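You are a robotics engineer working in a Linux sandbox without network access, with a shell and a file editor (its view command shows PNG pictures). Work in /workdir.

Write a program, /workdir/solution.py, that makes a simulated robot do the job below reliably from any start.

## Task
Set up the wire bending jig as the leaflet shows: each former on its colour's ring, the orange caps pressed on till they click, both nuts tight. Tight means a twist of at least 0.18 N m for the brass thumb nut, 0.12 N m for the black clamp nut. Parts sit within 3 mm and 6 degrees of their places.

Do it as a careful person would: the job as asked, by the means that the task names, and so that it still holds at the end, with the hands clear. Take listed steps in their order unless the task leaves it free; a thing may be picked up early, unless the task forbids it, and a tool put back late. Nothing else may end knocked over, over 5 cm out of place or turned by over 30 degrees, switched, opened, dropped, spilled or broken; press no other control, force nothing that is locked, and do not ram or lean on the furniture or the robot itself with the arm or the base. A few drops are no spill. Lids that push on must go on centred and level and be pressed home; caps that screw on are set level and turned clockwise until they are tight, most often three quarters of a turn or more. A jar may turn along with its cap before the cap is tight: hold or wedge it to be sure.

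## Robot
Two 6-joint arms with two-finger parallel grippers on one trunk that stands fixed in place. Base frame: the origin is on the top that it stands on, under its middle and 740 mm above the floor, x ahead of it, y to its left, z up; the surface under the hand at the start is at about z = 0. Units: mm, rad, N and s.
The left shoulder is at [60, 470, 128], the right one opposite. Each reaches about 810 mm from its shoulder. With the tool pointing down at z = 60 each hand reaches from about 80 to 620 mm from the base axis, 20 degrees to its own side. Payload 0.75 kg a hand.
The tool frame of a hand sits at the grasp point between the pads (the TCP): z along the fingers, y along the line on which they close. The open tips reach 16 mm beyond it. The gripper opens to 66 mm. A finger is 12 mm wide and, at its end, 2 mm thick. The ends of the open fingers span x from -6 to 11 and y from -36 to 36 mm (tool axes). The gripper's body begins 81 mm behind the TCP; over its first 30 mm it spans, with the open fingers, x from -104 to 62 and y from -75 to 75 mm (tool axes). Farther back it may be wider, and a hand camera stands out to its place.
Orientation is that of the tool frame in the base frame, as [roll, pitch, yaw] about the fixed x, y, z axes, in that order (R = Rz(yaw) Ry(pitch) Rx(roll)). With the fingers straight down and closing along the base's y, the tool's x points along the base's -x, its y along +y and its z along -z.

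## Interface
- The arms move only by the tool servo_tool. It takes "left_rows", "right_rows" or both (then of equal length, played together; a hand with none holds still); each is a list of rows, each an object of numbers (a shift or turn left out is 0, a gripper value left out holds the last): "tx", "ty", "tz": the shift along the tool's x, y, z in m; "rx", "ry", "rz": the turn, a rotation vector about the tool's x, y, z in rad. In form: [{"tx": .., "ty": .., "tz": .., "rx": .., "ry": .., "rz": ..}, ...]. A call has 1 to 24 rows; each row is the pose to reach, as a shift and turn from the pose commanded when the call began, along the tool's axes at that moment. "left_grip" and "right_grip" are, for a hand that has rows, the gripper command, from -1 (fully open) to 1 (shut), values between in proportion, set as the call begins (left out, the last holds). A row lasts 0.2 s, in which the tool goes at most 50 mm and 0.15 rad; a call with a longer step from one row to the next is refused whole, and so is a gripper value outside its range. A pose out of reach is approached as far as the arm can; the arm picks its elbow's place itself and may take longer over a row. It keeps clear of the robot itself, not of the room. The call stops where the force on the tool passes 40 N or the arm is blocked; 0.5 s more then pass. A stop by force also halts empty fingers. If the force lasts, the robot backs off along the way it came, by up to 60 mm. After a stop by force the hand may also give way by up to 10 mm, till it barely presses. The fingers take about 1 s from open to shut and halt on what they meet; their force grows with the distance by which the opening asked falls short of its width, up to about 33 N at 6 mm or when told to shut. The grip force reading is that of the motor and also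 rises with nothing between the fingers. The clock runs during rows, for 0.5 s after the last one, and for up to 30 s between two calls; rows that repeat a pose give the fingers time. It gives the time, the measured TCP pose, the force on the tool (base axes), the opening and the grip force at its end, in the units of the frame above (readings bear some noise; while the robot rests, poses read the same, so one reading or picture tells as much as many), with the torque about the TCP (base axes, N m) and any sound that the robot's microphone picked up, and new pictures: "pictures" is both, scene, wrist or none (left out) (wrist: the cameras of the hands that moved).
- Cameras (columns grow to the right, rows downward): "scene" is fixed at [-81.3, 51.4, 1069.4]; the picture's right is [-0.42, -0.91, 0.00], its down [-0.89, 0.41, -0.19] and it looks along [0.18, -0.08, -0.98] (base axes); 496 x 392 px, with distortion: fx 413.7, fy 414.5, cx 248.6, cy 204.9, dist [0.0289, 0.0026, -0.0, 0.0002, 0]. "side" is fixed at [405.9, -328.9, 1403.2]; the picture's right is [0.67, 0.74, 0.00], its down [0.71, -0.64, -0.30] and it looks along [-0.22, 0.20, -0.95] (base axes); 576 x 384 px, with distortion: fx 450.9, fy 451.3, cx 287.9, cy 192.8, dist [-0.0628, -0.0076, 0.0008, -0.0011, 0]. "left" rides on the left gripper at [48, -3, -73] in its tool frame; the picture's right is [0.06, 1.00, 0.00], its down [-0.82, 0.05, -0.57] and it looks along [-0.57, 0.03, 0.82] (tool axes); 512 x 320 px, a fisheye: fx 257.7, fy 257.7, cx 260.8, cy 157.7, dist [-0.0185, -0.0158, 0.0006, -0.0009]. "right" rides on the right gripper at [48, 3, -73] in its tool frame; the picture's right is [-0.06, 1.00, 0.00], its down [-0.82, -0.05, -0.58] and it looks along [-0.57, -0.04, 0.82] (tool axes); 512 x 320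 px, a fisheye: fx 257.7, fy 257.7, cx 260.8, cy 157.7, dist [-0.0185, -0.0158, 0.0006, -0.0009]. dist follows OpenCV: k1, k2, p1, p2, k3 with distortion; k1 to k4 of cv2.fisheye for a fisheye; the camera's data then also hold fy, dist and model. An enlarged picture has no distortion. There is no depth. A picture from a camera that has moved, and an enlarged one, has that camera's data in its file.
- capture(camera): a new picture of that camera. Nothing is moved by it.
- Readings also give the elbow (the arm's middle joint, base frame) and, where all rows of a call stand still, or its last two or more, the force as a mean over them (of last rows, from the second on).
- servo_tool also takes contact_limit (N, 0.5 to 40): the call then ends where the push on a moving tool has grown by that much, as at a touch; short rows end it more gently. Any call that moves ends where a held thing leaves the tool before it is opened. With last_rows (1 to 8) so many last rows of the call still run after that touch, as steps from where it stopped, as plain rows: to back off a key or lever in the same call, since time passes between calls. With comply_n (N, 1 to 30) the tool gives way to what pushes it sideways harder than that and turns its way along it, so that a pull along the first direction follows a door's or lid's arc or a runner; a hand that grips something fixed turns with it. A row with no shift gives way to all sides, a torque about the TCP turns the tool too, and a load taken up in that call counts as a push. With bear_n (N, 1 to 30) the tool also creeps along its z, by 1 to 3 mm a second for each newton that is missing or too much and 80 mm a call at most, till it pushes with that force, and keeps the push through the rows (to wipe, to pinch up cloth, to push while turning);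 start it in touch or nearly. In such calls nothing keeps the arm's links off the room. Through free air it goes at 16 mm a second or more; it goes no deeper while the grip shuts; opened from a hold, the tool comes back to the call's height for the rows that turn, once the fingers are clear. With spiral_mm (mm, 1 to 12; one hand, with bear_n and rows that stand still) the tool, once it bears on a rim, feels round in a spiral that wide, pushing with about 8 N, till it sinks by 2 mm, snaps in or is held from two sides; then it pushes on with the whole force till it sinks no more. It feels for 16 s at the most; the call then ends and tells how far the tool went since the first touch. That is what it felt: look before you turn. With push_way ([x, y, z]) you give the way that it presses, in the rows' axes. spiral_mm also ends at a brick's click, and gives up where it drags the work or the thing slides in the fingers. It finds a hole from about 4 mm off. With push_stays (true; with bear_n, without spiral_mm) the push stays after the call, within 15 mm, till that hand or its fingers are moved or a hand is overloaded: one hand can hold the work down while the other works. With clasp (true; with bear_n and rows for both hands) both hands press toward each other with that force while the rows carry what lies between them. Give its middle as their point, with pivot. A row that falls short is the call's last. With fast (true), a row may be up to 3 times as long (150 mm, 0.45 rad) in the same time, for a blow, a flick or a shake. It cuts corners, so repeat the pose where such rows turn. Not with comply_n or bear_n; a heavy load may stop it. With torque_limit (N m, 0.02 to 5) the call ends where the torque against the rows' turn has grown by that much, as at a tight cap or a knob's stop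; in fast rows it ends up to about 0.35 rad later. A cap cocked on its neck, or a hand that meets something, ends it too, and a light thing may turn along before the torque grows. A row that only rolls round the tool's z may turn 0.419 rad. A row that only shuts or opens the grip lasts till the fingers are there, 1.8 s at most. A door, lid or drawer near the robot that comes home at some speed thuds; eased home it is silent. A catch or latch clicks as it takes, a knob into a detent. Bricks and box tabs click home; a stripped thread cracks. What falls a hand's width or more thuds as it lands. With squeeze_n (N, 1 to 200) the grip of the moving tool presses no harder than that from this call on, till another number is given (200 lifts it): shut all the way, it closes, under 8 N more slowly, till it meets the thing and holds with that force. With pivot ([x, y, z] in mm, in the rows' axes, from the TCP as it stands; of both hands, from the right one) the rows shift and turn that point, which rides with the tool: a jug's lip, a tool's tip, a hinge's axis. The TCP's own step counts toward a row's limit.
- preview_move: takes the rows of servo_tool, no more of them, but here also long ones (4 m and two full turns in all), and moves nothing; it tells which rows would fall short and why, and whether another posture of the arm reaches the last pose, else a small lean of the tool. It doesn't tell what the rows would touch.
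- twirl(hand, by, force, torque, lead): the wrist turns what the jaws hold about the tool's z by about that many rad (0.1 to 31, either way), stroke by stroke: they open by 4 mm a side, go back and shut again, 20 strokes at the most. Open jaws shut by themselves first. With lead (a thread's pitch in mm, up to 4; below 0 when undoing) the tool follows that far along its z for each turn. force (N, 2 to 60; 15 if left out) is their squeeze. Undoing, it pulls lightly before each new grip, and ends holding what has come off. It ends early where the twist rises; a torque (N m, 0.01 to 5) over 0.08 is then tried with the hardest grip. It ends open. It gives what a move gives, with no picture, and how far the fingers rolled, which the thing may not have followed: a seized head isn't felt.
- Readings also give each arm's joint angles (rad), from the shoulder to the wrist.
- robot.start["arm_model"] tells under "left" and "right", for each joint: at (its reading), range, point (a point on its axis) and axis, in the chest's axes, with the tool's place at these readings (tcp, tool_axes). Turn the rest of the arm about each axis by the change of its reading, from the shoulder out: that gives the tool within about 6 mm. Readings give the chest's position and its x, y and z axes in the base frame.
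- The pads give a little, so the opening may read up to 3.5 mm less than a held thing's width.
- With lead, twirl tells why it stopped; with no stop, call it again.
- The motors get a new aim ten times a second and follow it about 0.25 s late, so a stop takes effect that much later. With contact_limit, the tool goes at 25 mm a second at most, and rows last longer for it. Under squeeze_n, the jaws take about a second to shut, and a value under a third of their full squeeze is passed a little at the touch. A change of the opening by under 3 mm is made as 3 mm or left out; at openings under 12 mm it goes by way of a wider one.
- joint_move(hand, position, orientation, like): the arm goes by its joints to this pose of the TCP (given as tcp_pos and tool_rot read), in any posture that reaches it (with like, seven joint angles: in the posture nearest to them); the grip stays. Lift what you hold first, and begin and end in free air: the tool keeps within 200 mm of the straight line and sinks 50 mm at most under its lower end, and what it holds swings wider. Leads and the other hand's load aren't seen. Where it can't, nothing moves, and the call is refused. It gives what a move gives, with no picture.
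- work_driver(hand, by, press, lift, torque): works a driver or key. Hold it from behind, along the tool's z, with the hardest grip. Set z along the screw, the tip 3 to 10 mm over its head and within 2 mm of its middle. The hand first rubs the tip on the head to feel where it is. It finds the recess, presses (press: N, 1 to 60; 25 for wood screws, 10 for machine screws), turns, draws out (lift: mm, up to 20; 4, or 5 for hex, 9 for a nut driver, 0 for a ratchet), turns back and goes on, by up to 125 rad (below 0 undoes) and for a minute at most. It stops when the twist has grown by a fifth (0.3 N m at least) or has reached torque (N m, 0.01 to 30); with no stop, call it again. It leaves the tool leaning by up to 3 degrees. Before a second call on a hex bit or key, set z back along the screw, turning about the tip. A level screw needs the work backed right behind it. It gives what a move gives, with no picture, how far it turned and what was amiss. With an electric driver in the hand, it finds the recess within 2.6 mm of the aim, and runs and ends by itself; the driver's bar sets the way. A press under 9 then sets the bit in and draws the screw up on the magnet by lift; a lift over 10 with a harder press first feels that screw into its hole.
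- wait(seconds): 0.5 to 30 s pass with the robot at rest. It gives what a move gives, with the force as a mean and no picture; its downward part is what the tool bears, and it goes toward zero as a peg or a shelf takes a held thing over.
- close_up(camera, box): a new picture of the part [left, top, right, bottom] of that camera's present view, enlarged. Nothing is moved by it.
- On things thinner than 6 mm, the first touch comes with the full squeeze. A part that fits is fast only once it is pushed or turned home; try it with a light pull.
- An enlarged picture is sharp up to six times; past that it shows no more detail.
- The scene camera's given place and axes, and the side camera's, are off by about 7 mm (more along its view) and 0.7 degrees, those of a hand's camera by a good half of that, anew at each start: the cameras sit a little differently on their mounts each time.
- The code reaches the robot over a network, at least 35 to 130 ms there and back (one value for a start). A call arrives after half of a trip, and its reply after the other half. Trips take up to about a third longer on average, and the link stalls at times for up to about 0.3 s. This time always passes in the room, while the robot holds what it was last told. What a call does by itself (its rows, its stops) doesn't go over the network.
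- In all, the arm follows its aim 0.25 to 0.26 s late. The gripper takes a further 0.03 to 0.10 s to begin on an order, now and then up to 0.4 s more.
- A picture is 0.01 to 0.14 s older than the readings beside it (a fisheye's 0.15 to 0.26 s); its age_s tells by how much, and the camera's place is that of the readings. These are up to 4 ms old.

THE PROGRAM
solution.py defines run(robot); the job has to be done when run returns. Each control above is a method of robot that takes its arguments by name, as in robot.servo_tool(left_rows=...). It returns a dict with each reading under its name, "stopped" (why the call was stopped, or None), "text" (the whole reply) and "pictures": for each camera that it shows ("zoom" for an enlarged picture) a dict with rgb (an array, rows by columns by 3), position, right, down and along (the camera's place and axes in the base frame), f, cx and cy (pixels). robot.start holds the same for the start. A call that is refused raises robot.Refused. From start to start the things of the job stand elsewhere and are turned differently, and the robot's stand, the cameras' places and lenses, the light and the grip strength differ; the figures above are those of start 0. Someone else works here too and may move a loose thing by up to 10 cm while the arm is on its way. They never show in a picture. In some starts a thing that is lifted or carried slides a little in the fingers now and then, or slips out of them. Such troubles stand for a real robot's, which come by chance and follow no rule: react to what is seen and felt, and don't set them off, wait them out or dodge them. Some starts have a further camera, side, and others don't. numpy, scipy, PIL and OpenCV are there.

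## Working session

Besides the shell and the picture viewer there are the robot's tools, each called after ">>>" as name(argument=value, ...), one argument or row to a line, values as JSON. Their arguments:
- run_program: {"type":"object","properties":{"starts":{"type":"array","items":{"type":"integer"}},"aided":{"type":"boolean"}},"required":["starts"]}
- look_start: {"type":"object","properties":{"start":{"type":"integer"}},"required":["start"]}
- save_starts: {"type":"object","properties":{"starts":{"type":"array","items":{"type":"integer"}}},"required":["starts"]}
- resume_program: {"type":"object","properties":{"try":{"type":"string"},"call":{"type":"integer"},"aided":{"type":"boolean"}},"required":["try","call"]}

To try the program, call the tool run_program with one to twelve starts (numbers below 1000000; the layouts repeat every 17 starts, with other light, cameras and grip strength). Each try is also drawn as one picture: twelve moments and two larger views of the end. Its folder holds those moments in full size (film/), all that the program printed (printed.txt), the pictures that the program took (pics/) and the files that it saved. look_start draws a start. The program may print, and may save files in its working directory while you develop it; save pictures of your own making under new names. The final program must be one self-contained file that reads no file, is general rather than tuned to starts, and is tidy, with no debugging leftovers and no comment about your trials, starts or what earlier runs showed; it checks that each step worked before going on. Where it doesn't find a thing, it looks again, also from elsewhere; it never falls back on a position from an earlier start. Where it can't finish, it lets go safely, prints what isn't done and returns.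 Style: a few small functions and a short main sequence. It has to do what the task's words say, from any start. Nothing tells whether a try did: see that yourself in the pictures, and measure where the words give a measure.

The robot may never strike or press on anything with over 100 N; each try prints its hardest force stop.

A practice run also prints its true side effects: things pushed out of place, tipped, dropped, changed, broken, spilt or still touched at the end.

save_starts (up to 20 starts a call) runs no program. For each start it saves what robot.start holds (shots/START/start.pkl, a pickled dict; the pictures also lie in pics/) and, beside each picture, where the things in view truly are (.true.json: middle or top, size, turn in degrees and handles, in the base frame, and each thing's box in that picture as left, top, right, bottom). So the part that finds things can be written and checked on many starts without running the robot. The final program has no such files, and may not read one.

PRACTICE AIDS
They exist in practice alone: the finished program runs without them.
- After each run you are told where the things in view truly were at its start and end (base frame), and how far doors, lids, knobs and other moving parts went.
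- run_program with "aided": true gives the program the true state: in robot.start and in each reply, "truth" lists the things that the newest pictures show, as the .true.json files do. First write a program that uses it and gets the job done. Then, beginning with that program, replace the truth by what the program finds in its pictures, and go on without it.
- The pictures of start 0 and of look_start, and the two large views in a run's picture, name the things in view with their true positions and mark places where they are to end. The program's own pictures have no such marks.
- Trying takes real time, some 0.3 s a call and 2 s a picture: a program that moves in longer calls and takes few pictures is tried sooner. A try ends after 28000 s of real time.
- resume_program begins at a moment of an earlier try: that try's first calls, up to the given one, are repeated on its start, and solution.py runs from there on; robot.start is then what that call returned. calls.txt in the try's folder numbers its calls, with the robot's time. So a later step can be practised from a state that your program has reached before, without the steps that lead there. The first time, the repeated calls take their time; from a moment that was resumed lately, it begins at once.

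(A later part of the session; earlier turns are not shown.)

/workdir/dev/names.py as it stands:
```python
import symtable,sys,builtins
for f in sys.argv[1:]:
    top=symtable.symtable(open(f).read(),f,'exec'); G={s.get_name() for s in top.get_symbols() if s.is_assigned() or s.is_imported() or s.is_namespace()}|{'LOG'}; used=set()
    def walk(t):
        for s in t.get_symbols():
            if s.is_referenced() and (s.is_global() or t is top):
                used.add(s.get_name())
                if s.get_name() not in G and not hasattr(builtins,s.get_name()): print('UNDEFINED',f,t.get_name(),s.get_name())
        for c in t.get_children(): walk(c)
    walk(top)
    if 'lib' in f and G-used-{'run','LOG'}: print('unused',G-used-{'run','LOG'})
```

```bash
cd /workdir && cat src/d_arm.py
```

```text
# ---------------------------------------------------------------- the arms

JOINT_LOW = np.array([-2.2, -0.8, 0.3, -2.2, 0.35, -2.95])
JOINT_HIGH = np.array([2.2, 1.36, 2.8, 2.2, 2.12, 2.95])
FRICTION = np.array([5.3, 4.0, 6.2, 1.6, 1.5, 4.1]) / 1000
SHOULDER_FRICTION, SHOULDER_DROOP = np.outer([0.006, 0.012], np.eye(6)[1])  # both grow with the load
ERROR_SPREAD = np.r_[[0.05] * 6, 0.03, 0.03, 0.02, 0.02, 25, 25, 8, 0.015, 0.015, 0.05, [0.7] * 3, [0.005] * 3]
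UNMODELLED = np.diag(np.repeat([0.45, 0.0025], 3) ** 2)
OPEN = 66.0


def loads(q):
    """About how hard an arm's own weight turns its second to fifth joints."""
    upper, fore = np.sin(q[..., 1]), np.sin(q[..., 1] + q[..., 2])
    pitch = np.cos(q[..., 1] + q[..., 2]) * np.sin(q[..., 4]) + fore * np.cos(q[..., 3]) * np.cos(q[..., 4])
    return np.stack([upper + 0.55 * fore, fore, -fore * np.sin(q[..., 3]) * np.sin(q[..., 4]), pitch], -1)


def bent(q, errors):
    """What the joints are truly off by: their offsets and their sag under the arm's weight."""
    return errors[..., :6] + (errors[..., 6:10] * loads(q)) @ np.eye(6)[1:5]


class Arm:
    """One arm with its camera. Its joints are reckoned from the tool's pose as the motors read it."""

    def __init__(self, robot, name):
        self.robot, self.name, self.side = robot, name, LEFT if name == "left" else RIGHT
        model = robot.start["arm_model"][name]
        links = np.array([*np.array(model["point"])[[1, 3, 5]], model["tcp"]])
        self.shoulder = links[0] + robot.start["chest position"]
        self.lengths = norm(np.diff(links, axis=0), axis=1)
        self.base = frame(self.shoulder)
        self.errors, self.views, self.rest = np.zeros(len(ERROR_SPREAD)), [], np.zeros(6)
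        self.white, self.heard = np.ones(3), ""
        self.read(robot.start)
        self.aim = self.joints
        camera = robot.start["pictures"][name]
        axes = Rotation.from_matrix(np.c_[camera["right"], camera["down"], camera["along"]]).as_matrix()
        self.mount = inv(self.forward(self.joints)) @ frame(camera["position"] - self.shoulder, axes)

    def read(self, reply):
        axes = Rotation.from_euler("xyz", reply[self.name + "_tool_rot"]).as_matrix()
        self.joints = self.backward(frame(reply[self.name + "_tcp_pos"] - self.shoulder, axes))
        self.gap, self.reply = reply[self.name + "_finger_gap"], reply
        self.heard += reply.get("heard", "")
        return reply

    def ask(self, control, **arguments):
        try:
            return getattr(self.robot, control)(**arguments)
        except self.robot.Refused as refusal:
            raise Setback(f"the robot refused a call ({refusal})") from None

    def elbow_and_wrist(self, q):
        out, upper, fore = heading(q[..., 0]), q[..., 1:2], q[..., 1:2] + q[..., 2:3]
        elbow = self.lengths[0] * (out * np.sin(upper) + Z * np.cos(upper))
        return elbow, elbow + self.lengths[1] * (out * np.sin(fore) + Z * np.cos(fore))

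    def forward(self, q):
        """The tool's pose from the shoulder, for an arm without errors."""
        pose = frame(self.elbow_and_wrist(q)[1]) @ turn(q[..., :1] * Z) @ turn((q[..., 1:2] + q[..., 2:3]) * Y)
        return pose @ turn(q[..., 3:4] * Z) @ turn(q[..., 4:5] * Y) @ turn(q[..., 5:] * Z) @ frame(self.lengths[2] * Z)

    def backward(self, pose):
        upper, fore, hand = self.lengths
        wrist = pose[..., :3, 3] - hand * pose[..., :3, 2]
        swing = np.arctan2(wrist[..., 1], wrist[..., 0])
        bend = np.arccos(np.clip((dot(wrist, wrist) - upper ** 2 - fore ** 2) / (2 * upper * fore), -1, 1))
        lean = angle(wrist, Z) - np.arctan2(fore * np.sin(bend), upper + fore * np.cos(bend))
        r = turn(-(lean + bend)[..., None] * Y) @ turn(-swing[..., None] * Z) @ pose
        return np.stack([swing, lean, bend, np.arctan2(r[..., 1, 2], r[..., 0, 2]), angle(r[..., :3, 2], Z),
                         np.arctan2(r[..., 2, 1], -r[..., 2, 0])], -1)

    def modelled(self, q, errors):
        arm = self.forward(q + bent(q, errors))
        return self.base @ to_pose(errors[..., 10:16]) @ arm @ to_pose(errors[..., 16:])

    def unexplained(self, q):
        """What the model missed at the latest view of the plate; it fades away from that posture."""
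        near = np.exp(-(norm((q - self.views[-1][0])[..., :5], axis=-1) / 0.5) ** 4) if self.views else 0 * q[..., 0]
        return to_pose(near[..., None] * self.rest)

    def pose_at(self, q):
        return self.unexplained(q) @ self.modelled(q, self.errors)

    @property
    def pose(self):
        return self.pose_at(self.joints)

    def joints_for(self, pose, roll=0.0):
        """The posture for a pose, with the last joint within half a turn of roll."""
        base, target = self.base @ to_pose(self.errors[10:16]), pose @ inv(to_pose(self.errors[16:]))
        q = self.backward(inv(base) @ target)
        for _ in range(2):
            q = self.backward(inv(self.unexplained(q) @ base) @ target) - bent(q, self.errors)
        q[..., 5] = roll + (q[..., 5] - roll + np.pi) % (2 * np.pi) - np.pi
        return q

    @property
    def foot(self):
        return apply(self.base, self.errors[10:13])

    @property
    def berth(self):
        """A place in free air, out of the other arm's way."""
        return apply(self.base, np.array([250, -30 * self.side, 60]))

    def drawn_in(self, poses, bend=0.7):
        """The poses, moved toward the arm's foot till the elbow is bent that much."""
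        while (far := self.joints_for(poses)[..., 2:3] < bend).any():
            poses = frame(3 * far * unit(self.foot - poses[..., :3, 3]) * [1, 1, 0]) @ poses
        return poses

    def learn(self, pose, covariance):
        """Fits the arm's errors anew, now that the tool has been seen at this pose."""
        self.views.append((self.joints, pose, inv(np.linalg.cholesky(covariance + UNMODELLED))))
        q, seen, weights = map(np.array, zip(*self.views[:12], *self.views[12:][-40:]))
        nudges = np.vstack([0 * ERROR_SPREAD, 1e-3 * np.diag(ERROR_SPREAD)])
        for _ in range(3 if len(q) < 6 else 1):
            misses = to_step(inv(self.modelled(q, (self.errors + nudges)[:, None])) @ seen)
            misses = (weights @ misses[..., None]).reshape(len(nudges), -1)
            step, _ = robust_step((misses[0] - misses[1:]).T / 1e-3, misses[0], (1e3, 6, 6), np.eye(len(ERROR_SPREAD)),
                                  -self.errors / ERROR_SPREAD)
            self.errors = self.errors + step * ERROR_SPREAD
        model = self.modelled(self.joints, self.errors)
        miss = UNMODELLED @ np.linalg.solve(covariance + UNMODELLED, to_step(inv(model) @ pose))
        self.rest = to_step(model @ to_pose(miss) @ inv(model))

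    def look(self, place=None, width=0.0):
        """The camera's whole view, or an enlarged one that is about that wide around a place."""
        if place is None:
            data = self.ask("capture", camera=self.name)["pictures"][self.name]
        else:
            whole = Shot(self.robot.start["pictures"][self.name], self.pose, self.mount, self.gap, self.white)
            half = int(np.clip(whole.data["f"] * np.arctan(width / 2 / norm(place - whole.pose[:3, 3])), 28, 158))
            u, v = np.clip(whole.project(place), half, np.array(whole.rgb.shape[1::-1]) - half).astype(int).tolist()
            window = [u - half, v - half, u + half, v + half]
            data = self.ask("close_up", camera=self.name, box=window)["pictures"]["zoom"]
        return Shot(data, self.pose, self.mount, self.gap, self.white)

    def rows(self, postures):
        aims = np.array([self.aim, *postures])
        poses = self.forward(aims - SHOULDER_DROOP * loads(aims)[:, :1])
        steps = to_step(inv(poses[0]) @ poses[1:]) / np.repeat([1000, 1], 3)
        for before, vector in zip(steps[:, 3:], steps[1:, 3:]):
            vector -= 2 * np.pi * unit(vector) * (norm(vector - before) > np.pi)
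        return {self.name + "_rows": [dict(zip(("tx", "ty", "tz", "rx", "ry", "rz"), step)) for step in steps.tolist()]}

    def play(self, path, gap=None, **limit):
        """Commands a run of joint postures, one a row."""
        grip = {} if gap is None else {self.name + "_grip": float(np.clip(1 - 2 * gap / OPEN, -1, 1))}
        for postures in np.array_split(path, -(-len(path) // 24)):
            stopped = self.read(self.ask("servo_tool", **self.rows(postures), **grip, **limit))["stopped"]
            self.aim = self.joints if stopped else postures[-1]
            if stopped and (not limit or "left the tool" in stopped):
                raise Setback(f"the {self.name} arm was {stopped}")

    def paced(self, corners, speed):
        """Rows along a line of postures, eased in and out, at about that many mm a row."""
        fine = np.vstack([along_line(np.array(corners), np.arange(6) / 6), corners[-1]])
        poses = self.forward(fine)
        steps = to_step(inv(poses[:-1]) @ poses[1:])
        needs = norm(steps[:, :3], axis=1) / speed, norm(steps[:, 3:], axis=1) / 0.115, abs(np.diff(fine[:, 2])) / 0.16
        run = np.r_[0, np.cumsum(np.max(needs, 0))]
        pace = np.r_[0.5, np.ones(max(int(np.ceil(run[-1] - 1)), 0)), 0.5]
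        return np.transpose([np.interp(np.cumsum(pace) / pace.sum() * run[-1], run, joint) for joint in fine.T])

    def follow(self, corners, speed, gap=None):
        """Moves along a line of postures, leading each joint by its friction so that it ends on its aim."""
        path = self.paced([self.joints, *corners], speed)
        friction = FRICTION + SHOULDER_FRICTION * abs(loads(path)[:, :1])
        led = path + friction * np.clip(np.diff([self.joints, *path], axis=0) / 0.001, -1, 1)
        self.play([*led, led[-1], led[-1], path[-1]], gap)

    def anchor(self):
        """In free air, takes what the joints lag behind their aim for an offset of the command."""
        self.aim = self.joints - np.clip(0.7 * (self.joints - self.aim), -0.004, 0.004)

    def line(self, pose, speed=14.0):
        """Moves the tool straight to a pose; where it is held up, it pushes with about 1 N for each mm."""
        start = self.pose
        steps = np.outer(np.arange(1, 5) / 4, to_step(inv(start) @ pose))
        self.follow(self.joints_for(self.drawn_in(start @ to_pose(steps), 0.25), self.joints[5]), speed)

    def route(self, pose, height, bow=0.0):
        """The postures on the way to a pose, at no less than this height and bowed that far toward the berth."""
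        way, heights = (self.joints, self.joints_for(pose)), np.maximum([self.pose[2, 3], pose[2, 3]], height)
        for count in (2, 22):
            way = np.linspace(*way, count)
            poses, arch = self.pose_at(way), np.sqrt(np.sin(np.linspace(0, np.pi, count)))
            poses[:, :3, 3] += bow * arch[:, None] * unit(self.berth - poses[:, :3, 3])
            poses[:, 2, 3] = np.linspace(*heights, count)
            way = np.clip(self.joints_for(self.drawn_in(poses, 0.45), way[:, 5]), JOINT_LOW - 0.05, JOINT_HIGH + 0.05)
        return way

    def allows(self, above, pose, margin):
        """Whether the robot lets the tool come down to these two poses, and by the margin nearer to its own body."""
        nearer = frame(margin * unit((self.foot - pose[:3, 3]) * [1, 1, 0]))
        postures = [*self.route(above, 150)[::3], *self.joints_for(nearer @ [above, pose])]
        short = self.ask("preview_move", **self.rows(postures)).get(self.name + " hand would fall short", "")
        return all(int(row) < len(postures) - 1 for row in re.findall(r"\d+", short.split("(")[0]))

    def miss(self, pose):
        """How far the fingertips are from where this pose has them."""
        return apply(self.pose, TIP) - apply(pose, TIP)

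    def settle(self, pose, tolerance):
        """Works the tool onto a pose against the joints' friction, unless it is held up. Returns whether it is near."""
        before = np.inf
        for _ in range(6):
            miss = self.miss(pose)
            if norm(miss * [1, 1, 0.5]) < tolerance or miss @ pose[:3, 2] < -5 or norm(miss) > max(0.7 * before, 5):
                break
            before = norm(miss)
            self.anchor()
            self.line(pose)
        return norm(self.miss(pose)) < 3

    def seek(self):
        """Bears down and feels round in a spiral. A stop at a touch leaves the aim where the tool is."""
        down = -self.pose[2, :3]
        self.play([self.aim] * 4, bear_n=6, spiral_mm=3, push_way=down.tolist())
        if not self.reply["stopped"]:
            self.play([self.backward(self.forward(self.aim) @ frame(6 * down))], contact_limit=0.5)

    def grip(self, gap):
        self.play([self.joints] * 4, gap)
```

```bash
cd /workdir && cat src/e_plan.py
```

```text
# ---------------------------------------------------------------- planning

ROOMY, SPARE = 30.0, 10.0
WAYS = [(80, 0), (100, 0), (120, 0), (150, 0), (190, 0), (240, 0), (170, 80), (170, 160)]
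PINCH = TIP - 5 * Z
HAND_BODY = np.array([*product((-30, -10, 10, 30), np.linspace(-75, 75, 9), (-100, -81)),
                      *product((44, 64), (-19, 0, 19), (-95, -73)),
                      *product((-112, -96, -79, -62), (-21, 0, 21), (-140, -120, -101)),
                      *product((-40, 40), (-40, 40), (-150, -200))])
FINGER_BODY = np.array([(x, y, -up) for up in (0, 6, 13, 22, 34, 50, 66) for x, y in (
    (5 + 0.34 * up, 0.05 * up), (-5 - 0.34 * up, 0.05 * up), (0, 1.5 + 0.38 * up),
    (5 + 0.23 * up, 1.5 + 0.38 * up), (-5 - 0.23 * up, 1.5 + 0.38 * up))])
ELBOW_BODY = np.array([(-85, 45, 0), (-85, -45, 0)])


def finger_points(poses, *gaps):
    fingers = (finger for gap in gaps for finger in both_fingers(FINGER_BODY, np.reshape(gap, (-1, 1, 1))))
    return np.hstack([apply(poses, finger) for finger in fingers])


def own_room(arm, q, gaps):
    """About how far the hand keeps from the zone round its arm's foot that the robot keeps it out of."""
    points = np.hstack([apply(arm.forward(q), HAND_BODY), finger_points(arm.forward(q), gaps)])
    return norm((points + 72 * Z) * [1, 1, 1.6], axis=-1).min(1) - 116


def box(pose, *half, rounding=0):
    """A block to keep clear of: its pose, half its size, and the rounding of its upright edges."""
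    return pose, np.array(half), rounding


def post(place, radius, top):
    return box(frame([place[0], place[1], 0]), radius, radius, top, rounding=radius)


def fixtures(arms):
    """The blocks for the plate and what stands fixed round it."""
    table, plate = box(frame(-500 * Z), 2000, 2000, 500), box(frame(), *SHEET_HALF + 3, SHEET)
    walls = box(frame(485 * X), 100, 1000, 1000), box(frame(-720 * Y), 1000, 100, 1000)
    middle, socket = (arms[0].foot + arms[1].foot) / 2, box(frame([*SOCKET, 0]), 16, 10, SHEET + 9)
    leaning_mast = post(middle, 48, 1000), box(frame(middle - 330 * X), 300, 150, 1000)
    blocks = [table, plate, *walls, *leaning_mast, socket, post(SPINDLE, 4, SHEET + 54), post(STUD, 3, SHEET + 21)]
    blocks += [post(place, 3, SHEET + 16) for place in RINGS.values()] + [post(place, 4, SHEET + 23) for place in AXLES]
    for arm in arms:
        blocks += [box(frame(arm.foot * [1, 1, 0]) @ spin(k * np.pi / 4), 102, 42, 10) for k in range(4)]
        blocks += [post(arm.foot, radius, top) for radius, top in ((94, 25), (82, 45), (68, 190))]
    return blocks


def distance(points, blocks):
    """How far each point keeps from the blocks, up to ROOMY. Height above a block counts threefold."""
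    flat = points.reshape(-1, 3)
    columns, nearest = np.ascontiguousarray(flat.T), np.full(len(flat), ROOMY)
    for pose, half, rounding in blocks:
        reach = abs(pose[:3, :3]) @ (half + [ROOMY, ROOMY, ROOMY / 3])
        near = np.flatnonzero((abs(columns - pose[:3, 3:]) < reach[:, None]).all(0))
        out = abs(apply(inv(pose), flat[near])) - half + [rounding, rounding, 0]
        beside = norm(np.maximum(out[:, :2], 0), axis=1) + np.minimum(out[:, :2].max(1), 0) - rounding
        nearest[near] = np.minimum(nearest[near], np.maximum(beside, 3 * out[:, 2]))
    return nearest.reshape(points.shape[:-1])


@dataclass
class Bench:
    """What is known of the workplace."""
    arms: list
    fixed: list = field(default_factory=list)
    parts: list = field(default_factory=list)
    hints: list = field(default_factory=list)

    def blocks(self, without=()):
        parts = [box(part.pose, *part.kind.half, rounding=0 if part.kind is GUIDE else part.kind.half[0])
                 for part in self.parts if part not in without]
        return self.fixed + parts

    def ground(self, places):
        """The height of the table, mat or plate at each place; infinite where something taller stands."""
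        levels = np.array([0, MAT_HEIGHT, SHEET, np.inf])
        return levels[sum(distance(places * [1, 1, 0] + (z + 1) * Z, self.blocks(self.parts)) < 0 for z in levels[:3])]

    def grounds(self, place):
        """The heights on which a part near this place may rest."""
        return np.unique(np.minimum(self.ground(place + 16 * heading(circle(8))), SHEET))

    def room(self, arm, poses, widths=OPEN - SPARE, without=()):
        """How far the hand and the elbow keep from everything at each of these tool poses."""
        q, blocks = arm.joints_for(poses), self.blocks(without)
        elbows = frame(arm.elbow_and_wrist(q)[0]) @ spin(q[:, 0])
        body = np.hstack([apply(poses, HAND_BODY), apply(arm.base @ elbows, ELBOW_BODY)])
        fingers = finger_points(poses, widths + 2, widths + SPARE)
        return np.minimum(distance(body, blocks).min(1) - 10, distance(fingers, blocks).min(1))

    def strain(self, arm, poses, widths=OPEN - SPARE, without=()):
        """How awkward each tool pose is; infinite where it is out of reach or collides."""
        flat = poses.reshape(-1, 4, 4)
        lean, strain = angle(flat[:, :3, 2], -Z), np.full(len(flat), np.inf)
        usable = np.flatnonzero(lean < max(1.0, lean.min() + 1e-6))
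        q = arm.joints_for(flat[usable])
        play = np.minimum(q - JOINT_LOW, JOINT_HIGH - q)
        usable, q, play = (column[play.min(1) > 0] for column in (usable, q, play))
        if len(usable):
            widths = np.broadcast_to(widths, poses.shape[:-2]).ravel()[usable]
            room, own = self.room(arm, flat[usable], widths, without), own_room(arm, q, widths + SPARE)
            crowding = 8 * np.exp(-room / 2) + 0.5 * np.exp(-room / 12) + 3 * np.exp(-own / 9)
            posture = 1.5 * lean[usable] ** 2 + np.exp(-play / 0.2).sum(1) + 7 * np.exp(-q[:, 2] / 0.2)
            strain[usable] = np.where((room > -1) & (own > -20), crowding + posture, np.inf)
        return strain.reshape(poses.shape[:-2])

    def move(self, arm, pose, gap=None):
        """Takes the tool to a pose by the lowest way that keeps the hand and its load clear."""
        routes, rooms = [arm.route(pose, height, bow) for height, bow in WAYS], []
        for route, poses in zip(routes, map(arm.pose_at, routes)):
            load = distance(poses[:, :3, 3] - 36 * Z, self.blocks()).min() - ROOMY
            rooms.append(min(self.room(arm, poses).min() - 12, own_room(arm, route, OPEN).min() - 15, load))
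        arm.follow([*routes[np.argmax(rooms)], arm.joints_for(pose)], 36.0, gap)
        arm.anchor()
        if norm(arm.miss(pose)) > 40:
            raise Setback(f"the {arm.name} arm did not get where it was sent")


def likenesses(kind):
    """The turns that leave a part looking the same."""
    return spin(circle(2 if kind is GUIDE else 36))


@lru_cache
def holds_of(kind):
    """The ways to pinch a part, as tool poses in its frame, and how unsure each one is."""
    holds, doubts = [], []
    pitches, best = circle(36), {CLAMP_NUT: 2, THUMB_NUT: 2.5, SPOOL: -6, GUIDE: 1}.get(kind, 8 - kind.half[2])
    middle = PINCH * Z if kind.torque else PINCH  # a nut is held on the axis of the wrist
    for closing, height in product([0 * Z, Z, X, -X] if kind is GUIDE else [0 * Z], (-3, 0, 3)):
        turns = frame((best + height) * Z) @ turn(closing * np.pi / 2) @ spin(np.pi + pitches, Y)
        for deeper, doubt in ((0, 0), (3, 0.3), (-3, 0.9)):
            holds += list(turns @ frame(deeper * Z - middle))
            doubts += [0.25 * abs(height) + doubt] * len(pitches)
    return np.array(holds), np.array(doubts)


@dataclass
class Journey:
    """The ways to get a part to its seat: straight there, or by putting it down and taking it anew, at a toll."""
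    bench: Bench
    part: Part
    seat: tuple
    toll: float = 3.0

    def on_pin(self, pose):
        """Whether the part stands upright and nearer to its pin than it could beside it."""
        return norm(pose[:2, 3] - self.seat) < 8 and pose[2, 2] > 0.97

    def on_seat(self, pose):
        return self.on_pin(pose) and abs(pose[2, 3] - self.part.kind.seated(self.seat)[2, 3]) < 2.5

    def nearest_seat(self, pose):
        seats = self.part.kind.seated(self.seat) @ likenesses(self.part.kind)
        return seats[dot(seats[:, :3, 0], pose[:3, 0]).argmax()]

    def to_seat(self, arm, holds):
        """The poses in which the part may go onto its seat, and the strain of each with each hold."""
        kind = self.part.kind
        slant = angle(holds[:, :3, 2], -Z) / (0.06 if kind.torque else 0.55)
        goals, steep = kind.seated(self.seat) @ likenesses(kind), holds[slant < 1]
        strain = np.full((len(goals), len(holds)), np.inf)
        if len(steep):
            tools = frame(np.outer([0, kind.pin - kind.level + 15], Z))[:, None, None] @ goals[:, None] @ steep
            strain[:, slant < 1] = self.bench.strain(arm, tools, kind.width(steep), [self.part]).max(0)
        return goals, strain + 4 * slant ** 2

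    def spots(self):
        """Places on free ground with room for the hand: two that are handy for one arm, and one for both."""
        bench, part, spots = self.bench, self.part, []
        grid = table_grid((-135, -400), (150, 401), 15, 0).reshape(-1, 3)
        heights = bench.ground(grid[:, None] + (norm(part.kind.half) + 8) * heading(circle(8)))
        level = (heights == heights[:, :1]).all(1) & (heights[:, 0] < SHEET)
        grid = grid[level] + heights[level, :1] * Z
        rooms = sum(weight * distance(grid[:, None] + up * Z + out * heading(circle(8)), bench.blocks([part])).mean(1)
                    for weight, out, up in ((2, 0, 10), (1, 40, 11), (2, 130, 100)))
        reaches = np.array([norm((grid - arm.foot)[:, :2], axis=1) for arm in bench.arms])
        handy = 0.1 * abs(reaches.min(0) - 330) + 0.03 * norm(grid - part.place, axis=1)
        for bother in (handy, 0.3 * reaches.max(0), handy):
            spots.append(grid[np.argmax(rooms - bother)])
            rooms -= 50 * (norm(grid - spots[-1], axis=1) < 80)
        return spots

    @cached_property
    def rests(self):
        """Poses in which the part can be put down, upright or on its side, each both ways round."""
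        kind, upright = self.part.kind, spin(circle(12))
        turns = np.concatenate([upright, upright @ spin(np.pi / 2, X if kind is GUIDE else Y)])
        rests = np.concatenate([frame(spot + depth(kind, turns)[:, None] * Z) @ turns for spot in self.spots()])
        return rests[:, None] @ spin(circle(2))

    def to_rest(self, arm, holds):
        return self.bench.strain(arm, self.rests[:, :, None] @ holds, self.part.kind.width(holds), [self.part])

    @cached_property
    def onward(self):
        """For each resting place, the least strain of getting the part from there to its seat."""
        holds, doubts = holds_of(self.part.kind)
        seating = np.array([self.to_seat(arm, holds)[1].min(0) for arm in self.bench.arms])
        resting = np.array([self.to_rest(arm, holds).min(1) for arm in self.bench.arms])
        onward = np.full(len(self.rests), np.inf)
        for _ in range(3):
            held = np.minimum(seating, (resting + onward[:, None]).min(1))
            onward = self.toll + (resting + held[:, None] + doubts).min((0, 2))
        return onward

    def options(self, starts):
        """For each start of (arm, holds, strain so far): where the part may go, and the strain with each hold."""
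        direct = [self.to_seat(arm, holds) for arm, holds, _ in starts]
        least = min((strain + so_far).min() for (_, strain), (_, _, so_far) in zip(direct, starts))
        if least < self.toll + 2 + min(np.min(so_far) for _, _, so_far in starts):
            return direct
        onward = self.onward[:, None, None]
        return [(np.vstack([goals, *self.rests]), np.vstack([strain, *self.to_rest(arm, holds) + onward]))
                for (goals, strain), (arm, holds, _) in zip(direct, starts)]

    def grasps(self, failed):
        """The arms, holds and poses of the part for picking it up, best first and unlike the failed tool poses."""
        kind, arms, (holds, doubts) = self.part.kind, self.bench.arms, holds_of(self.part.kind)
        poses = self.part.pose @ likenesses(kind)
        sunk = min(self.bench.grounds(self.part.place)) - self.part.points[:, 2].min()
        tools = frame(np.clip(sunk, 0, 4) * Z) @ poses[:, None] @ holds
        for tool in failed:
            doubts = doubts + 2 * np.exp(-3 * ((tools - tool)[..., :3, :3] ** 2).sum((-1, -2)))
        starts = [(arm, holds, self.bench.strain(arm, tools, kind.width(holds), [self.part]) + doubts) for arm in arms]
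        options = self.options([(arm, holds, strain.min(0)) for arm, _, strain in starts])
        totals = np.array([strain + onward.min(0) for (_, _, strain), (_, onward) in zip(starts, options)])
        best = np.argsort(totals, None)[:min(np.isfinite(totals).sum(), 150)]
        return [(arms[a], holds[h], poses[p]) for a, p, h in zip(*np.unravel_index(best, totals.shape))]

    def goal(self, arm, hold):
        """Where to put the part, held so."""
        (goals, strain), = self.options([(arm, hold[None], 0)])
        if np.isinf(strain.min()):
            raise Setback(f"the {self.part.kind.name} cannot be put down as it is held")
        return goals[strain.argmin()]
```

```bash
cd /workdir && cat src/h_job.py
```

```text
# ---------------------------------------------------------------- handling

FINE = ((4, 12), (2.5, 6), (1.8, 3), (1.2, 1), (0.9, 1), (0.7, 1))
SWINGS = np.radians([-65, -50, -35, -20, 20, 35, 50, 65])
ROLL_END = 2.85


def resight(arm, part, spread):
    """The part's pose as the arm sees it from where it is, and how well it matches."""
    shot = arm.look(part.place, 2 * norm(part.kind.half) + 30)
    (pose,), (score,) = fit(part.kind, [shot], part.pose[None], FINE[:4], [*spread, 0.003, 0.003, 0.03], 0.01, 0.2)
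    return pose, score


def approach(bench, journey, failed):
    """Brings open fingers over the part, for the best grasp that the robot allows. Returns the arm and the hold."""
    part = journey.part
    for margin, (arm, hold, pose) in product((3, 0), journey.grasps(failed)):
        above, gap = pose @ hold @ frame(-(part.kind.half[2] + 18) * Z), part.kind.width(hold) + SPARE
        if abs(arm.gap - gap) > 3:
            arm.grip(gap)
        if take_turn(bench, arm).allows(above, pose @ hold, margin):
            bench.move(arm, above)
            part.pose = pose
            return arm, hold
    raise Setback("no way was found to take it")


def grasp(arm, part, hold):
    """Closes the fingers on the part."""
    pose, score = resight(arm, part, (3, 3, 1.5))
    if score < 0.18:
        raise Setback("it is no longer where it was")
    part.pose = pose
    arm.line(pose @ hold, 9)
    if not arm.settle(pose @ hold, 0.9):
        raise Setback("the fingers did not get round it")
    pinch(arm, part.kind.width(hold))


def pinch(arm, width):
    arm.grip(0)
    if not -4.5 < arm.gap - width < 2.5:
        raise Setback("the fingers missed it")


def seen_hold(arm, kind, shot, poses, spread):
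    """The hold that the picture shows, and how well. The part is near one of these poses, most likely the first."""
    fits = [fit(kind, [shot], pose[None], FINE[1:], [*spread, 0.004, 0.004, 0.004], 0.01, 0.4) for pose in poses]
    (pose,), (score,) = fits[np.argmax([scores[0] - 0.03 * (k > 0) for k, (_, scores) in enumerate(fits)])]
    D('hold',score,(pose-poses[0])[:3,3]); LOG.put('held',(LOG.k,kind.name,inv(arm.pose)@pose,inv(arm.pose)@poses[0]))  # DEV
    if arm.gap < 5 or score < 0.06:
        raise Setback("it was not seen in the fingers")
    return inv(pose) @ arm.pose, score


def hold_once_pinched(arm, part, hold):
    """How the part truly sits in the fingers that have just closed on it."""
    pose = arm.pose @ frame(apply(inv(arm.pose), part.place) * [1, 0, 1], hold[:3, :3].T)
    shot = arm.look(pose[:3, 3], 2 * norm(part.kind.half) + 25)
    return seen_hold(arm, part.kind, shot, [pose], (0.8, 0.8, 0.3))[0]


def hold_once_carried(arm, kind, hold):
    """How the part sits in the fingers after a move, in which it may have slid down or swung round."""
    slid, pivot = frame(np.outer([0, -4, -8], Z)) @ arm.pose @ inv(hold), arm.pose @ frame(PINCH)
    swung = np.concatenate(pivot @ spin(SWINGS[:, None], Y) @ inv(pivot) @ slid)
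    shot = arm.look(slid[0, :3, 3], 2 * norm(kind.half) + 25)
    hold, score = seen_hold(arm, kind, shot, slid, (0.25, 0.25, 2.5))
    _, (rival,) = fit(kind, [shot], swung, FINE, [2, 2, 2, 0.03, 0.03, 0.03], 0.01, 0.4)
    D('rival',rival-score)  # DEV
    if rival > score + 0.07:
        raise Setback("it has swung round in the fingers")
    return hold


def sight_plate(bench, arm):
    """Has the arm learn from a view of the plate where it is now."""
    shot = arm.look()
    for reaches, doubt in (((6, 4, 3, 2, 2), 1.5), ((20, 12, 8, 6, 4, 3, 2, 2), 5)):
        covariance = track_plate(shot, reaches, doubt, shot.covered([part.points for part in bench.parts]))
        if covariance is not None:
            return arm.learn(shot.tool, covariance)


def carry(bench, journey, arm, hold):
    """Takes the part over its seat, or over a place where it is to be taken anew. Returns its goal and the hold."""
    kind, goal = journey.part.kind, journey.goal(arm, hold)
    hold = hold_once_pinched(arm, journey.part, hold)
    hover = frame((kind.pin - kind.level + 3 if journey.on_pin(goal) else 5) * Z) @ goal
    arm.line(frame(30 * Z) @ arm.pose)
    bench.move(arm, frame(11 * Z) @ hover @ hold)
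    hold = hold_once_carried(arm, kind, hold)
    if journey.on_pin(goal):
        journey.part.pose = arm.pose @ inv(hold)
        sight_plate(bench, arm)
    arm.line(hover @ hold, 4)
    arm.settle(hover @ hold, 0.45 if journey.on_pin(goal) else 2)
    return goal, hold


def sink(arm, target):
    """Lowers the tool in short steps till it has this pose or is held up. Returns the height that is left."""
    height, before = arm.miss(target)[2], np.inf
    while 1 < height < before - 1.5:
        arm.line(frame(max(height - 6, -1.5) * Z) @ target, 4)
        height, before = arm.miss(target)[2], height
        D('  sink',arm.miss(target),arm.reply[arm.name+'_ft_force'],arm.gap)  # DEV
    return height


def thread(arm, target):
    """Lowers the part onto its pin, feeling for the way in wherever it meets a rim."""
    for _ in range(4):
        if sink(arm, target) < 3.5:
            return
        if norm(arm.miss(target)[:2]) > 5:
            break
        D('SEEK',arm.miss(target))  # DEV
        arm.seek()
        D('  sought',arm.miss(target))  # DEV
    raise Setback("it would not go down")


def press(arm, target):
    """Pushes a cap on till it clicks."""
    for beyond in (3, 6, 9, 12, 15):
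        if "snap" not in arm.heard:
            arm.line(frame(-beyond * Z) @ target, 4)
            D('  press',beyond,arm.miss(target),arm.reply[arm.name+'_ft_force'])  # DEV
    if "snap" not in arm.heard:
        raise Setback("it did not click")


class Spanner:
    """An arm that turns a nut down its thread."""

    def __init__(self, arm, kind, seated, hold):
        self.arm, self.kind, self.seated, self.hold = arm, kind, seated, hold
        self.first, self.height = arm.joints_for(seated @ hold)[5], arm.miss(seated @ hold)[2]
        self.idle = [0.1]

    def poses(self, rolls, lift=0.0):
        """The tool's poses on the nut for these angles of the wrist's last joint."""
        return frame((max(self.height, 0) + lift) * Z) @ self.seated @ spin(self.first - rolls) @ self.hold

    def turn_by(self, amount, **limit):
        """Turns the nut clockwise under a light push. Returns the twist that is read then."""
        arm, start = self.arm, self.arm.joints[5]
        rolls = start + np.minimum(np.arange(0.11, amount + 0.4, 0.11), amount)
        arm.play(arm.joints_for(self.poses(rolls, -2)), **limit)
        self.height -= self.kind.pitch * (arm.joints[5] - start) / (2 * np.pi)
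        D('  roll',amount,arm.joints[5],self.height,'M',arm.reply[arm.name+'_moment'][2],arm.gap,arm.miss(self.poses(arm.joints[5])))  # DEV
        return arm.reply[arm.name + "_moment"][2]

    def wrench(self):
        """Turns on in small steps. Returns whether the nut has stood up to enough twist.

        The fingers slip on the nut's corners and bite on its flats, so they may have to go round from flat to flat.
        """
        arm, twists, excess = self.arm, [], 0.0
        for _ in range(11):
            twists.append(self.turn_by(0.07) - np.median(self.idle))
            excess = max(excess, sum(twists[-3:]) / 3 - self.kind.torque)
            if excess > 0.09 or arm.joints[5] > ROLL_END or norm(arm.miss(self.poses(arm.joints[5]))[:2]) > 4:
                break
        return excess > 0.055

    def stroke(self):
        """Turns as far as the wrist goes or the nut lets it. Returns whether the nut is fast.

        The wrist eases back between calls, since the torque limit counts from the twist at which a call begins.
        """
        arm = self.arm
        while arm.joints[5] < ROLL_END - 0.35:
            twist = self.turn_by(min(1.9, ROLL_END - 0.2 - arm.joints[5]), torque_limit=0.1)
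            if arm.reply["stopped"] or twist > np.median(self.idle) + 0.15:
                return self.wrench()
            self.idle.append(twist)
            arm.play([arm.aim - 0.025 * np.eye(6)[5]])
            D('  eased',arm.reply[arm.name+'_moment'][2])  # DEV
        return False

    def grip_anew(self):
        arm, width = self.arm, self.kind.width(self.hold)
        arm.grip(width + SPARE)
        arm.follow(arm.joints_for(self.poses(np.linspace(arm.joints[5], -ROLL_END, 12))), 14)
        arm.anchor()
        if not arm.settle(self.poses(-ROLL_END), 0.8):
            raise Setback("the fingers did not get round it")
        pinch(arm, width)

    def tighten(self):
        for _ in range(14):
            if self.stroke() and self.height < 3:
                return
            self.grip_anew()
        raise Setback("it did not get tight")


def put_aside(journey, arm, hold, origin):
    """Sets what the fingers hold down on free ground, or else where it was taken."""
    strain = np.append(journey.to_rest(arm, hold[None]), 20)
    pose = np.vstack([*journey.rests, origin[None]])[strain.argmin()] @ hold
    arm.line(frame(max(SHEET + journey.part.kind.pin + 30 - arm.pose[2, 3], 5) * Z) @ arm.pose, 9)
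    journey.bench.move(arm, frame(15 * Z) @ pose)
    sink(arm, pose)


def let_go(arm):
    arm.grip(min(arm.gap + SPARE + 2, OPEN))
    arm.line(frame(35 * Z) @ arm.pose)


def deliver(bench, journey, arm, hold):
    """Gets the grasped part onto its pin, or onto free ground. Returns the hold that it then has."""
    part, origin = journey.part, journey.part.pose
    try:
        goal, hold = carry(bench, journey, arm, hold)
        if journey.on_pin(goal):
            thread(arm, frame(THREAD_TURNS * part.kind.pitch * Z) @ goal @ hold)
        elif sink(arm, goal @ hold) > 6:
            bench.fixed.append(post(goal[:3, 3], 10, goal[2, 3]))
            raise Setback("something lies where it was to be put down")
    except Setback:
        if arm.gap > 5:
            put_aside(Journey(bench, part, journey.seat), arm, hold, origin)
        part.pose = arm.pose @ inv(hold)
        raise
    part.pose = goal
    return hold


def handle(bench, journey, failed):
    """Takes the part once. Returns whether it went home, and notes if it is then seen in its place."""
    part, kind = journey.part, journey.part.kind
    arm, hold = approach(bench, journey, failed)
    failed.append(arm.pose)
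    if journey.on_pin(part.pose):
        sight_plate(bench, arm)
        part.pose[:2, 3] = journey.seat
    try:
        grasp(arm, part, hold)
        arm.heard = ""
        if not (journey.on_pin(part.pose) and kind.torque):
            hold = deliver(bench, journey, arm, hold)
        if journey.on_pin(part.pose):
            part.pose = journey.nearest_seat(part.pose)
            if kind is CAP:
                press(arm, part.pose @ hold)
            if kind.torque:
                Spanner(arm, kind, part.pose, hold).tighten()
    finally:
        let_go(arm)
    failed.pop()
    if not journey.on_pin(part.pose):
        return False
    pose, score = resight(arm, part, (1, 1, 3))
    part.placed = score > 0.12 and journey.on_seat(pose)
    return True


def fit_part(bench, kind, seat):
    """Gets one part home, in as many goes as it takes to turn it upright and to make up for mishaps."""
    failed, home, toll = [], False, Journey.toll
    for _ in range(10):
        try:
            part = find(bench, kind)
            if part is None:
                print(f"No {kind.name} was found.")
                break
            journey, part.score = Journey(bench, part, seat, toll), 1.0
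            part.placed = home and journey.on_seat(part.pose)
            home = part.placed or handle(bench, journey, failed)
            if part.placed:
                return
            toll *= 1.4
        except Setback as setback:
            print(f"Trying the {kind.name} again: {setback}.")
            D('SETBACK',setback)  # DEV
            home = False
    raise Setback(f"the {kind.name} could not be fitted")


def run(robot):
    bench = Bench([Arm(robot, "left"), Arm(robot, "right")])
    steps = [(kind, seat) for kind in KINDS for seat in kind.seats]
    steps = [s for s in steps if s[0] in ORDER]  # DEV
    try:
        get_to_know(bench)
        survey_mat(bench, RIGHT)
        survey_mat(bench, LEFT)
        while steps:
            fit_part(bench, *steps[0])
            steps.pop(0)
        print("The jig is set up.")
    except Setback as setback:
        print(f"Stopped: {setback}. Not fitted:", ", ".join(kind.name for kind, _ in steps))
    for arm in bench.arms:
        with suppress(Setback):
            park(bench, arm)
ORDER=KINDS  # DEV
```

```bash
cd /workdir; grep -l "robot's body" runs/*/printed.txt runs/*/dev.txt 2>/dev/null; cat build.sh; cat dev/g.sh
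```

```text
runs/010_start0/printed.txt
runs/031_start130/printed.txt
runs/009_start0/dev.txt
runs/015_start11/dev.txt
runs/015_start14/dev.txt
runs/015_start4/dev.txt
runs/015_start8/dev.txt
runs/018_start18/dev.txt
runs/019_start18/dev.txt
runs/020_start35/dev.txt
runs/020_start41/dev.txt
runs/022_start42/dev.txt
runs/022_start45/dev.txt
runs/023_start7/dev.txt
runs/024_start47/dev.txt
runs/026_start103/dev.txt
runs/027_start103/dev.txt
runs/030_start120/dev.txt
runs/030_start42/dev.txt
#!/bin/bash
# ./build.sh            -> final program;  ./build.sh dev [extra.py] -> with logging hook
cd /workdir
if [ "$1" = dev ]; then (echo 'import os; os.environ["OPENBLAS_NUM_THREADS"]="1"'; cat src/*.py $2 dev/hook.py; cat dev/hook2.py 2>/dev/null) > solution.py; else cat src/*.py | grep -v '# DEV$' > solution.py; fi
cat src/*.py | grep -v '# DEV$' > dev/lib.py; python3 -c "import ast;ast.parse(open('solution.py').read());ast.parse(open('dev/lib.py').read())"
python3 dev/names.py solution.py dev/lib.py
#!/bin/bash
# g.sh RUN PATTERN BEFORE AFTER WIDTH
sed -E 's/ +/ /g; s/\[ /[/g; s/ \]/]/g' /workdir/runs/$1/dev.txt | grep -vE "every row|head pan" | grep -B${3:-0} -A${4:-0} -E "$2" | cut -c1-${5:-150}
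```

```bash
cd /workdir && grep -h "robot's body" runs/*/dev.txt runs/*/printed.txt | grep -c "blocked"; grep "robot's body" runs/*/dev.txt runs/*/printed.txt | grep "blocked" | cut -c1-330 | head -12; echo; awk 'NR>=440 && NR<=610' runs/031_start130/calls.txt | awk '{printf "%s:%s:%s ", $1,$2,substr($4,1,4)}' | fold -w 220; echo; cat dev/hook.py | head -50
```

```text
1
runs/031_start130/printed.txt:Trying the orange axle cap again: the left arm was stopped in row 4 (left hand): the arm was blocked (hand on the robot's body); the commanded pose is now the measured one.

440:974.2:clos 441:976.3:serv 442:981.5:serv 443:981.6:clos 444:981.8:capt 445:983.9:serv 446:985.5:serv 447:987.2:serv 448:988.9:serv 449:990.5:serv 450:992.1:serv 451:994.0:serv 452:995.8:serv 453:997.6:serv 454:999.5:
serv 455:1001.4:serv 456:1002.8:serv 457:1004.8:serv 458:1005.0:clos 459:1008.3:serv 460:1008.5:clos 461:1012.8:serv 462:1013.0:clos 463:1016.9:serv 464:1017.0:prev 465:1020.2:serv 466:1020.3:clos 467:1022.5:serv 468:102
3.9:serv 469:1024.0:clos 470:1026.1:serv 471:1030.2:serv 472:1034.1:serv 473:1034.2:clos 474:1034.4:capt 475:1036.5:serv 476:1038.2:serv 477:1039.8:serv 478:1041.5:serv 479:1043.1:serv 480:1045.0:serv 481:1046.8:serv 482
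:1048.7:serv 483:1050.5:serv 484:1052.4:serv 485:1053.8:serv 486:1055.9:serv 487:1056.1:clos 488:1059.5:serv 489:1059.7:clos 490:1064.0:serv 491:1064.2:clos 492:1068.6:serv 493:1068.8:prev 494:1072.3:serv 495:1072.4:clos
 496:1074.5:serv 497:1075.9:serv 498:1076.1:clos 499:1078.2:serv 500:1082.0:serv 501:1085.6:serv 502:1085.8:clos 503:1085.9:capt 504:1088.0:serv 505:1089.7:serv 506:1091.3:serv 507:1093.0:serv 508:1094.6:serv 509:1096.3:
serv 510:1097.9:serv 511:1099.7:serv 512:1101.5:serv 513:1103.2:serv 514:1105.0:serv 515:1106.5:serv 516:1108.5:serv 517:1108.7:clos 518:1112.9:serv 519:1113.0:clos 520:1117.8:serv 521:1117.9:clos 522:1120.8:serv 523:112
0.9:prev 524:1125.2:serv 525:1125.4:clos 526:1127.4:serv 527:1128.9:serv 528:1129.0:clos 529:1131.1:serv 530:1135.4:serv 531:1135.5:clos 532:1135.8:capt 533:1137.8:serv 534:1139.5:serv 535:1141.2:serv 536:1142.8:serv 537
:1144.4:serv 538:1146.1:serv 539:1147.7:serv 540:1149.5:serv 541:1151.4:serv 542:1153.0:serv 543:1154.8:serv 544:1156.7:serv 545:1158.7:serv 546:1160.2:serv 547:1162.2:serv 548:1162.3:clos 549:1167.2:serv 550:1167.3:clos
 551:1172.8:serv 552:1172.9:clos 553:1184.5:serv 554:1189.8:serv 555:1190.0:clos 556:1195.3:serv 557:1195.5:clos 558:1207.5:serv 559:1207.7:prev 560:1210.2:serv 561:1210.3:clos 562:1212.4:serv 563:1214.0:serv 564:1215.5:
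serv 565:1215.6:clos 566:1217.7:serv 567:1223.2:serv 568:1223.4:clos 569:1225.5:serv 570:1227.5:serv 571:1228.9:serv 572:1231.0:serv 573:1233.7:serv 574:1233.8:clos 575:1238.2:serv 576:1238.3:clos 577:1251.3:serv 578:125
1.4:prev 579:1256.3:serv 580:1256.5:clos 581:1258.5:serv 582:1260.2:serv 583:1261.9:serv 584:1263.4:serv 585:1263.5:clos 586:1265.6:serv 587:1269.5:serv 588:1273.2:serv 589:1273.3:clos 590:1275.4:serv 591:1277.2:serv 592
:1278.7:serv 593:1280.8:serv 594:1284.0:serv 595:1284.1:clos 596:1288.5:serv 597:1288.6:clos 598:1291.7:serv 599:1291.9:prev 600:1295.0:serv 601:1295.2:clos 602:1297.2:serv 603:1298.9:serv 604:1300.6:serv 605:1302.0:serv
 606:1302.2:clos 607:1304.2:serv 608:1307.8:serv 609:1311.1:serv 610:1311.2:clos 
# ---- dev hook
import pickle as _pk, time as _t, traceback as _tb, os as _os
cv2.setNumThreads(1)
class _Log:
    def __init__(s,robot):
        s.robot=robot; s.start=robot.start; s.Refused=robot.Refused; s.n=0; s.t=0; s.truth=robot.start.get('truth'); s.f=open('log.pkl','wb'); s.txt=open('dev.txt','w'); s.tag=''; s.k=0
        s.put('start',{a:b for a,b in robot.start.items() if a!='pictures'})
    def put(s,kind,d): _pk.dump((kind,s.n,s.tag,d),s.f); s.f.flush()
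    def __getattr__(s,n):
        def f(**k):
            r=getattr(s.robot,n)(**k); s.n+=1; s.t=r.get('t',s.t)
            if r.get('truth') and r['pictures']: s.truth=r['truth']
            s.put('call',(n,k,{a:b for a,b in r.items() if a!='pictures'}))
            ex=[l for l in r['text'].split('\n') if not l.startswith(('head pan','left_','right_','chest','t:','left joints','right joints','hardest','stops so')) and 'times; it has' not in l and l.strip()]
            if (ex and n not in('capture','close_up')) or r['stopped']: D('  >>',n,r['stopped'],ex)
            return r
        return f
def D(*a):
    with np.printoptions(precision=2,suppress=True,linewidth=250):
        print(f'[{LOG.n} {LOG.t:.0f}s #{LOG.k}]',*[round(float(x),2) if isinstance(x,(float,np.floating)) else x for x in a],file=LOG.txt,flush=True)
_look=Arm.look
def _lk(self,place=None,width=0.):
    s=_look(self,place,width); LOG.k+=1
    LOG.put('shot',dict(k=LOG.k,data={**s.data,'rgb':cv2.imencode('.png',s.data['rgb'],[cv2.IMWRITE_PNG_COMPRESSION,1])[1]},tool=s.tool,mount=s.mount,gap=s.gap,white=self.white,arm=self.name,place=place,truth=LOG.truth))
    return s
Arm.look=_lk
_tp=track_plate
def track_plate(shot,*a,**k):
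    b=shot.tool; r=_tp(shot,*a,**k); D('plate',None if r is None else np.sqrt(np.trace(r[:3,:3])),to_step(inv(b)@shot.tool)*[1,1,1,57,57,57]); LOG.put('tracked',(LOG.k,shot.pose)); return r
_fm=fit_mount
def fit_mount(shots):
    m=_fm(shots); D('mount',None if m is None else to_step(inv(shots[0].mount)@m)*[1,1,1,57,57,57]); return m
_run=run
def run(robot):
    global LOG
    LOG=_Log(robot); t0=_t.time()
    try: _run(LOG)
    except Exception: D(_tb.format_exc()); print('CRASH',_tb.format_exc()[-400:])
    print('real',round(_t.time()-t0),'cpu',round(_t.process_time()),'pics',LOG.k)
```

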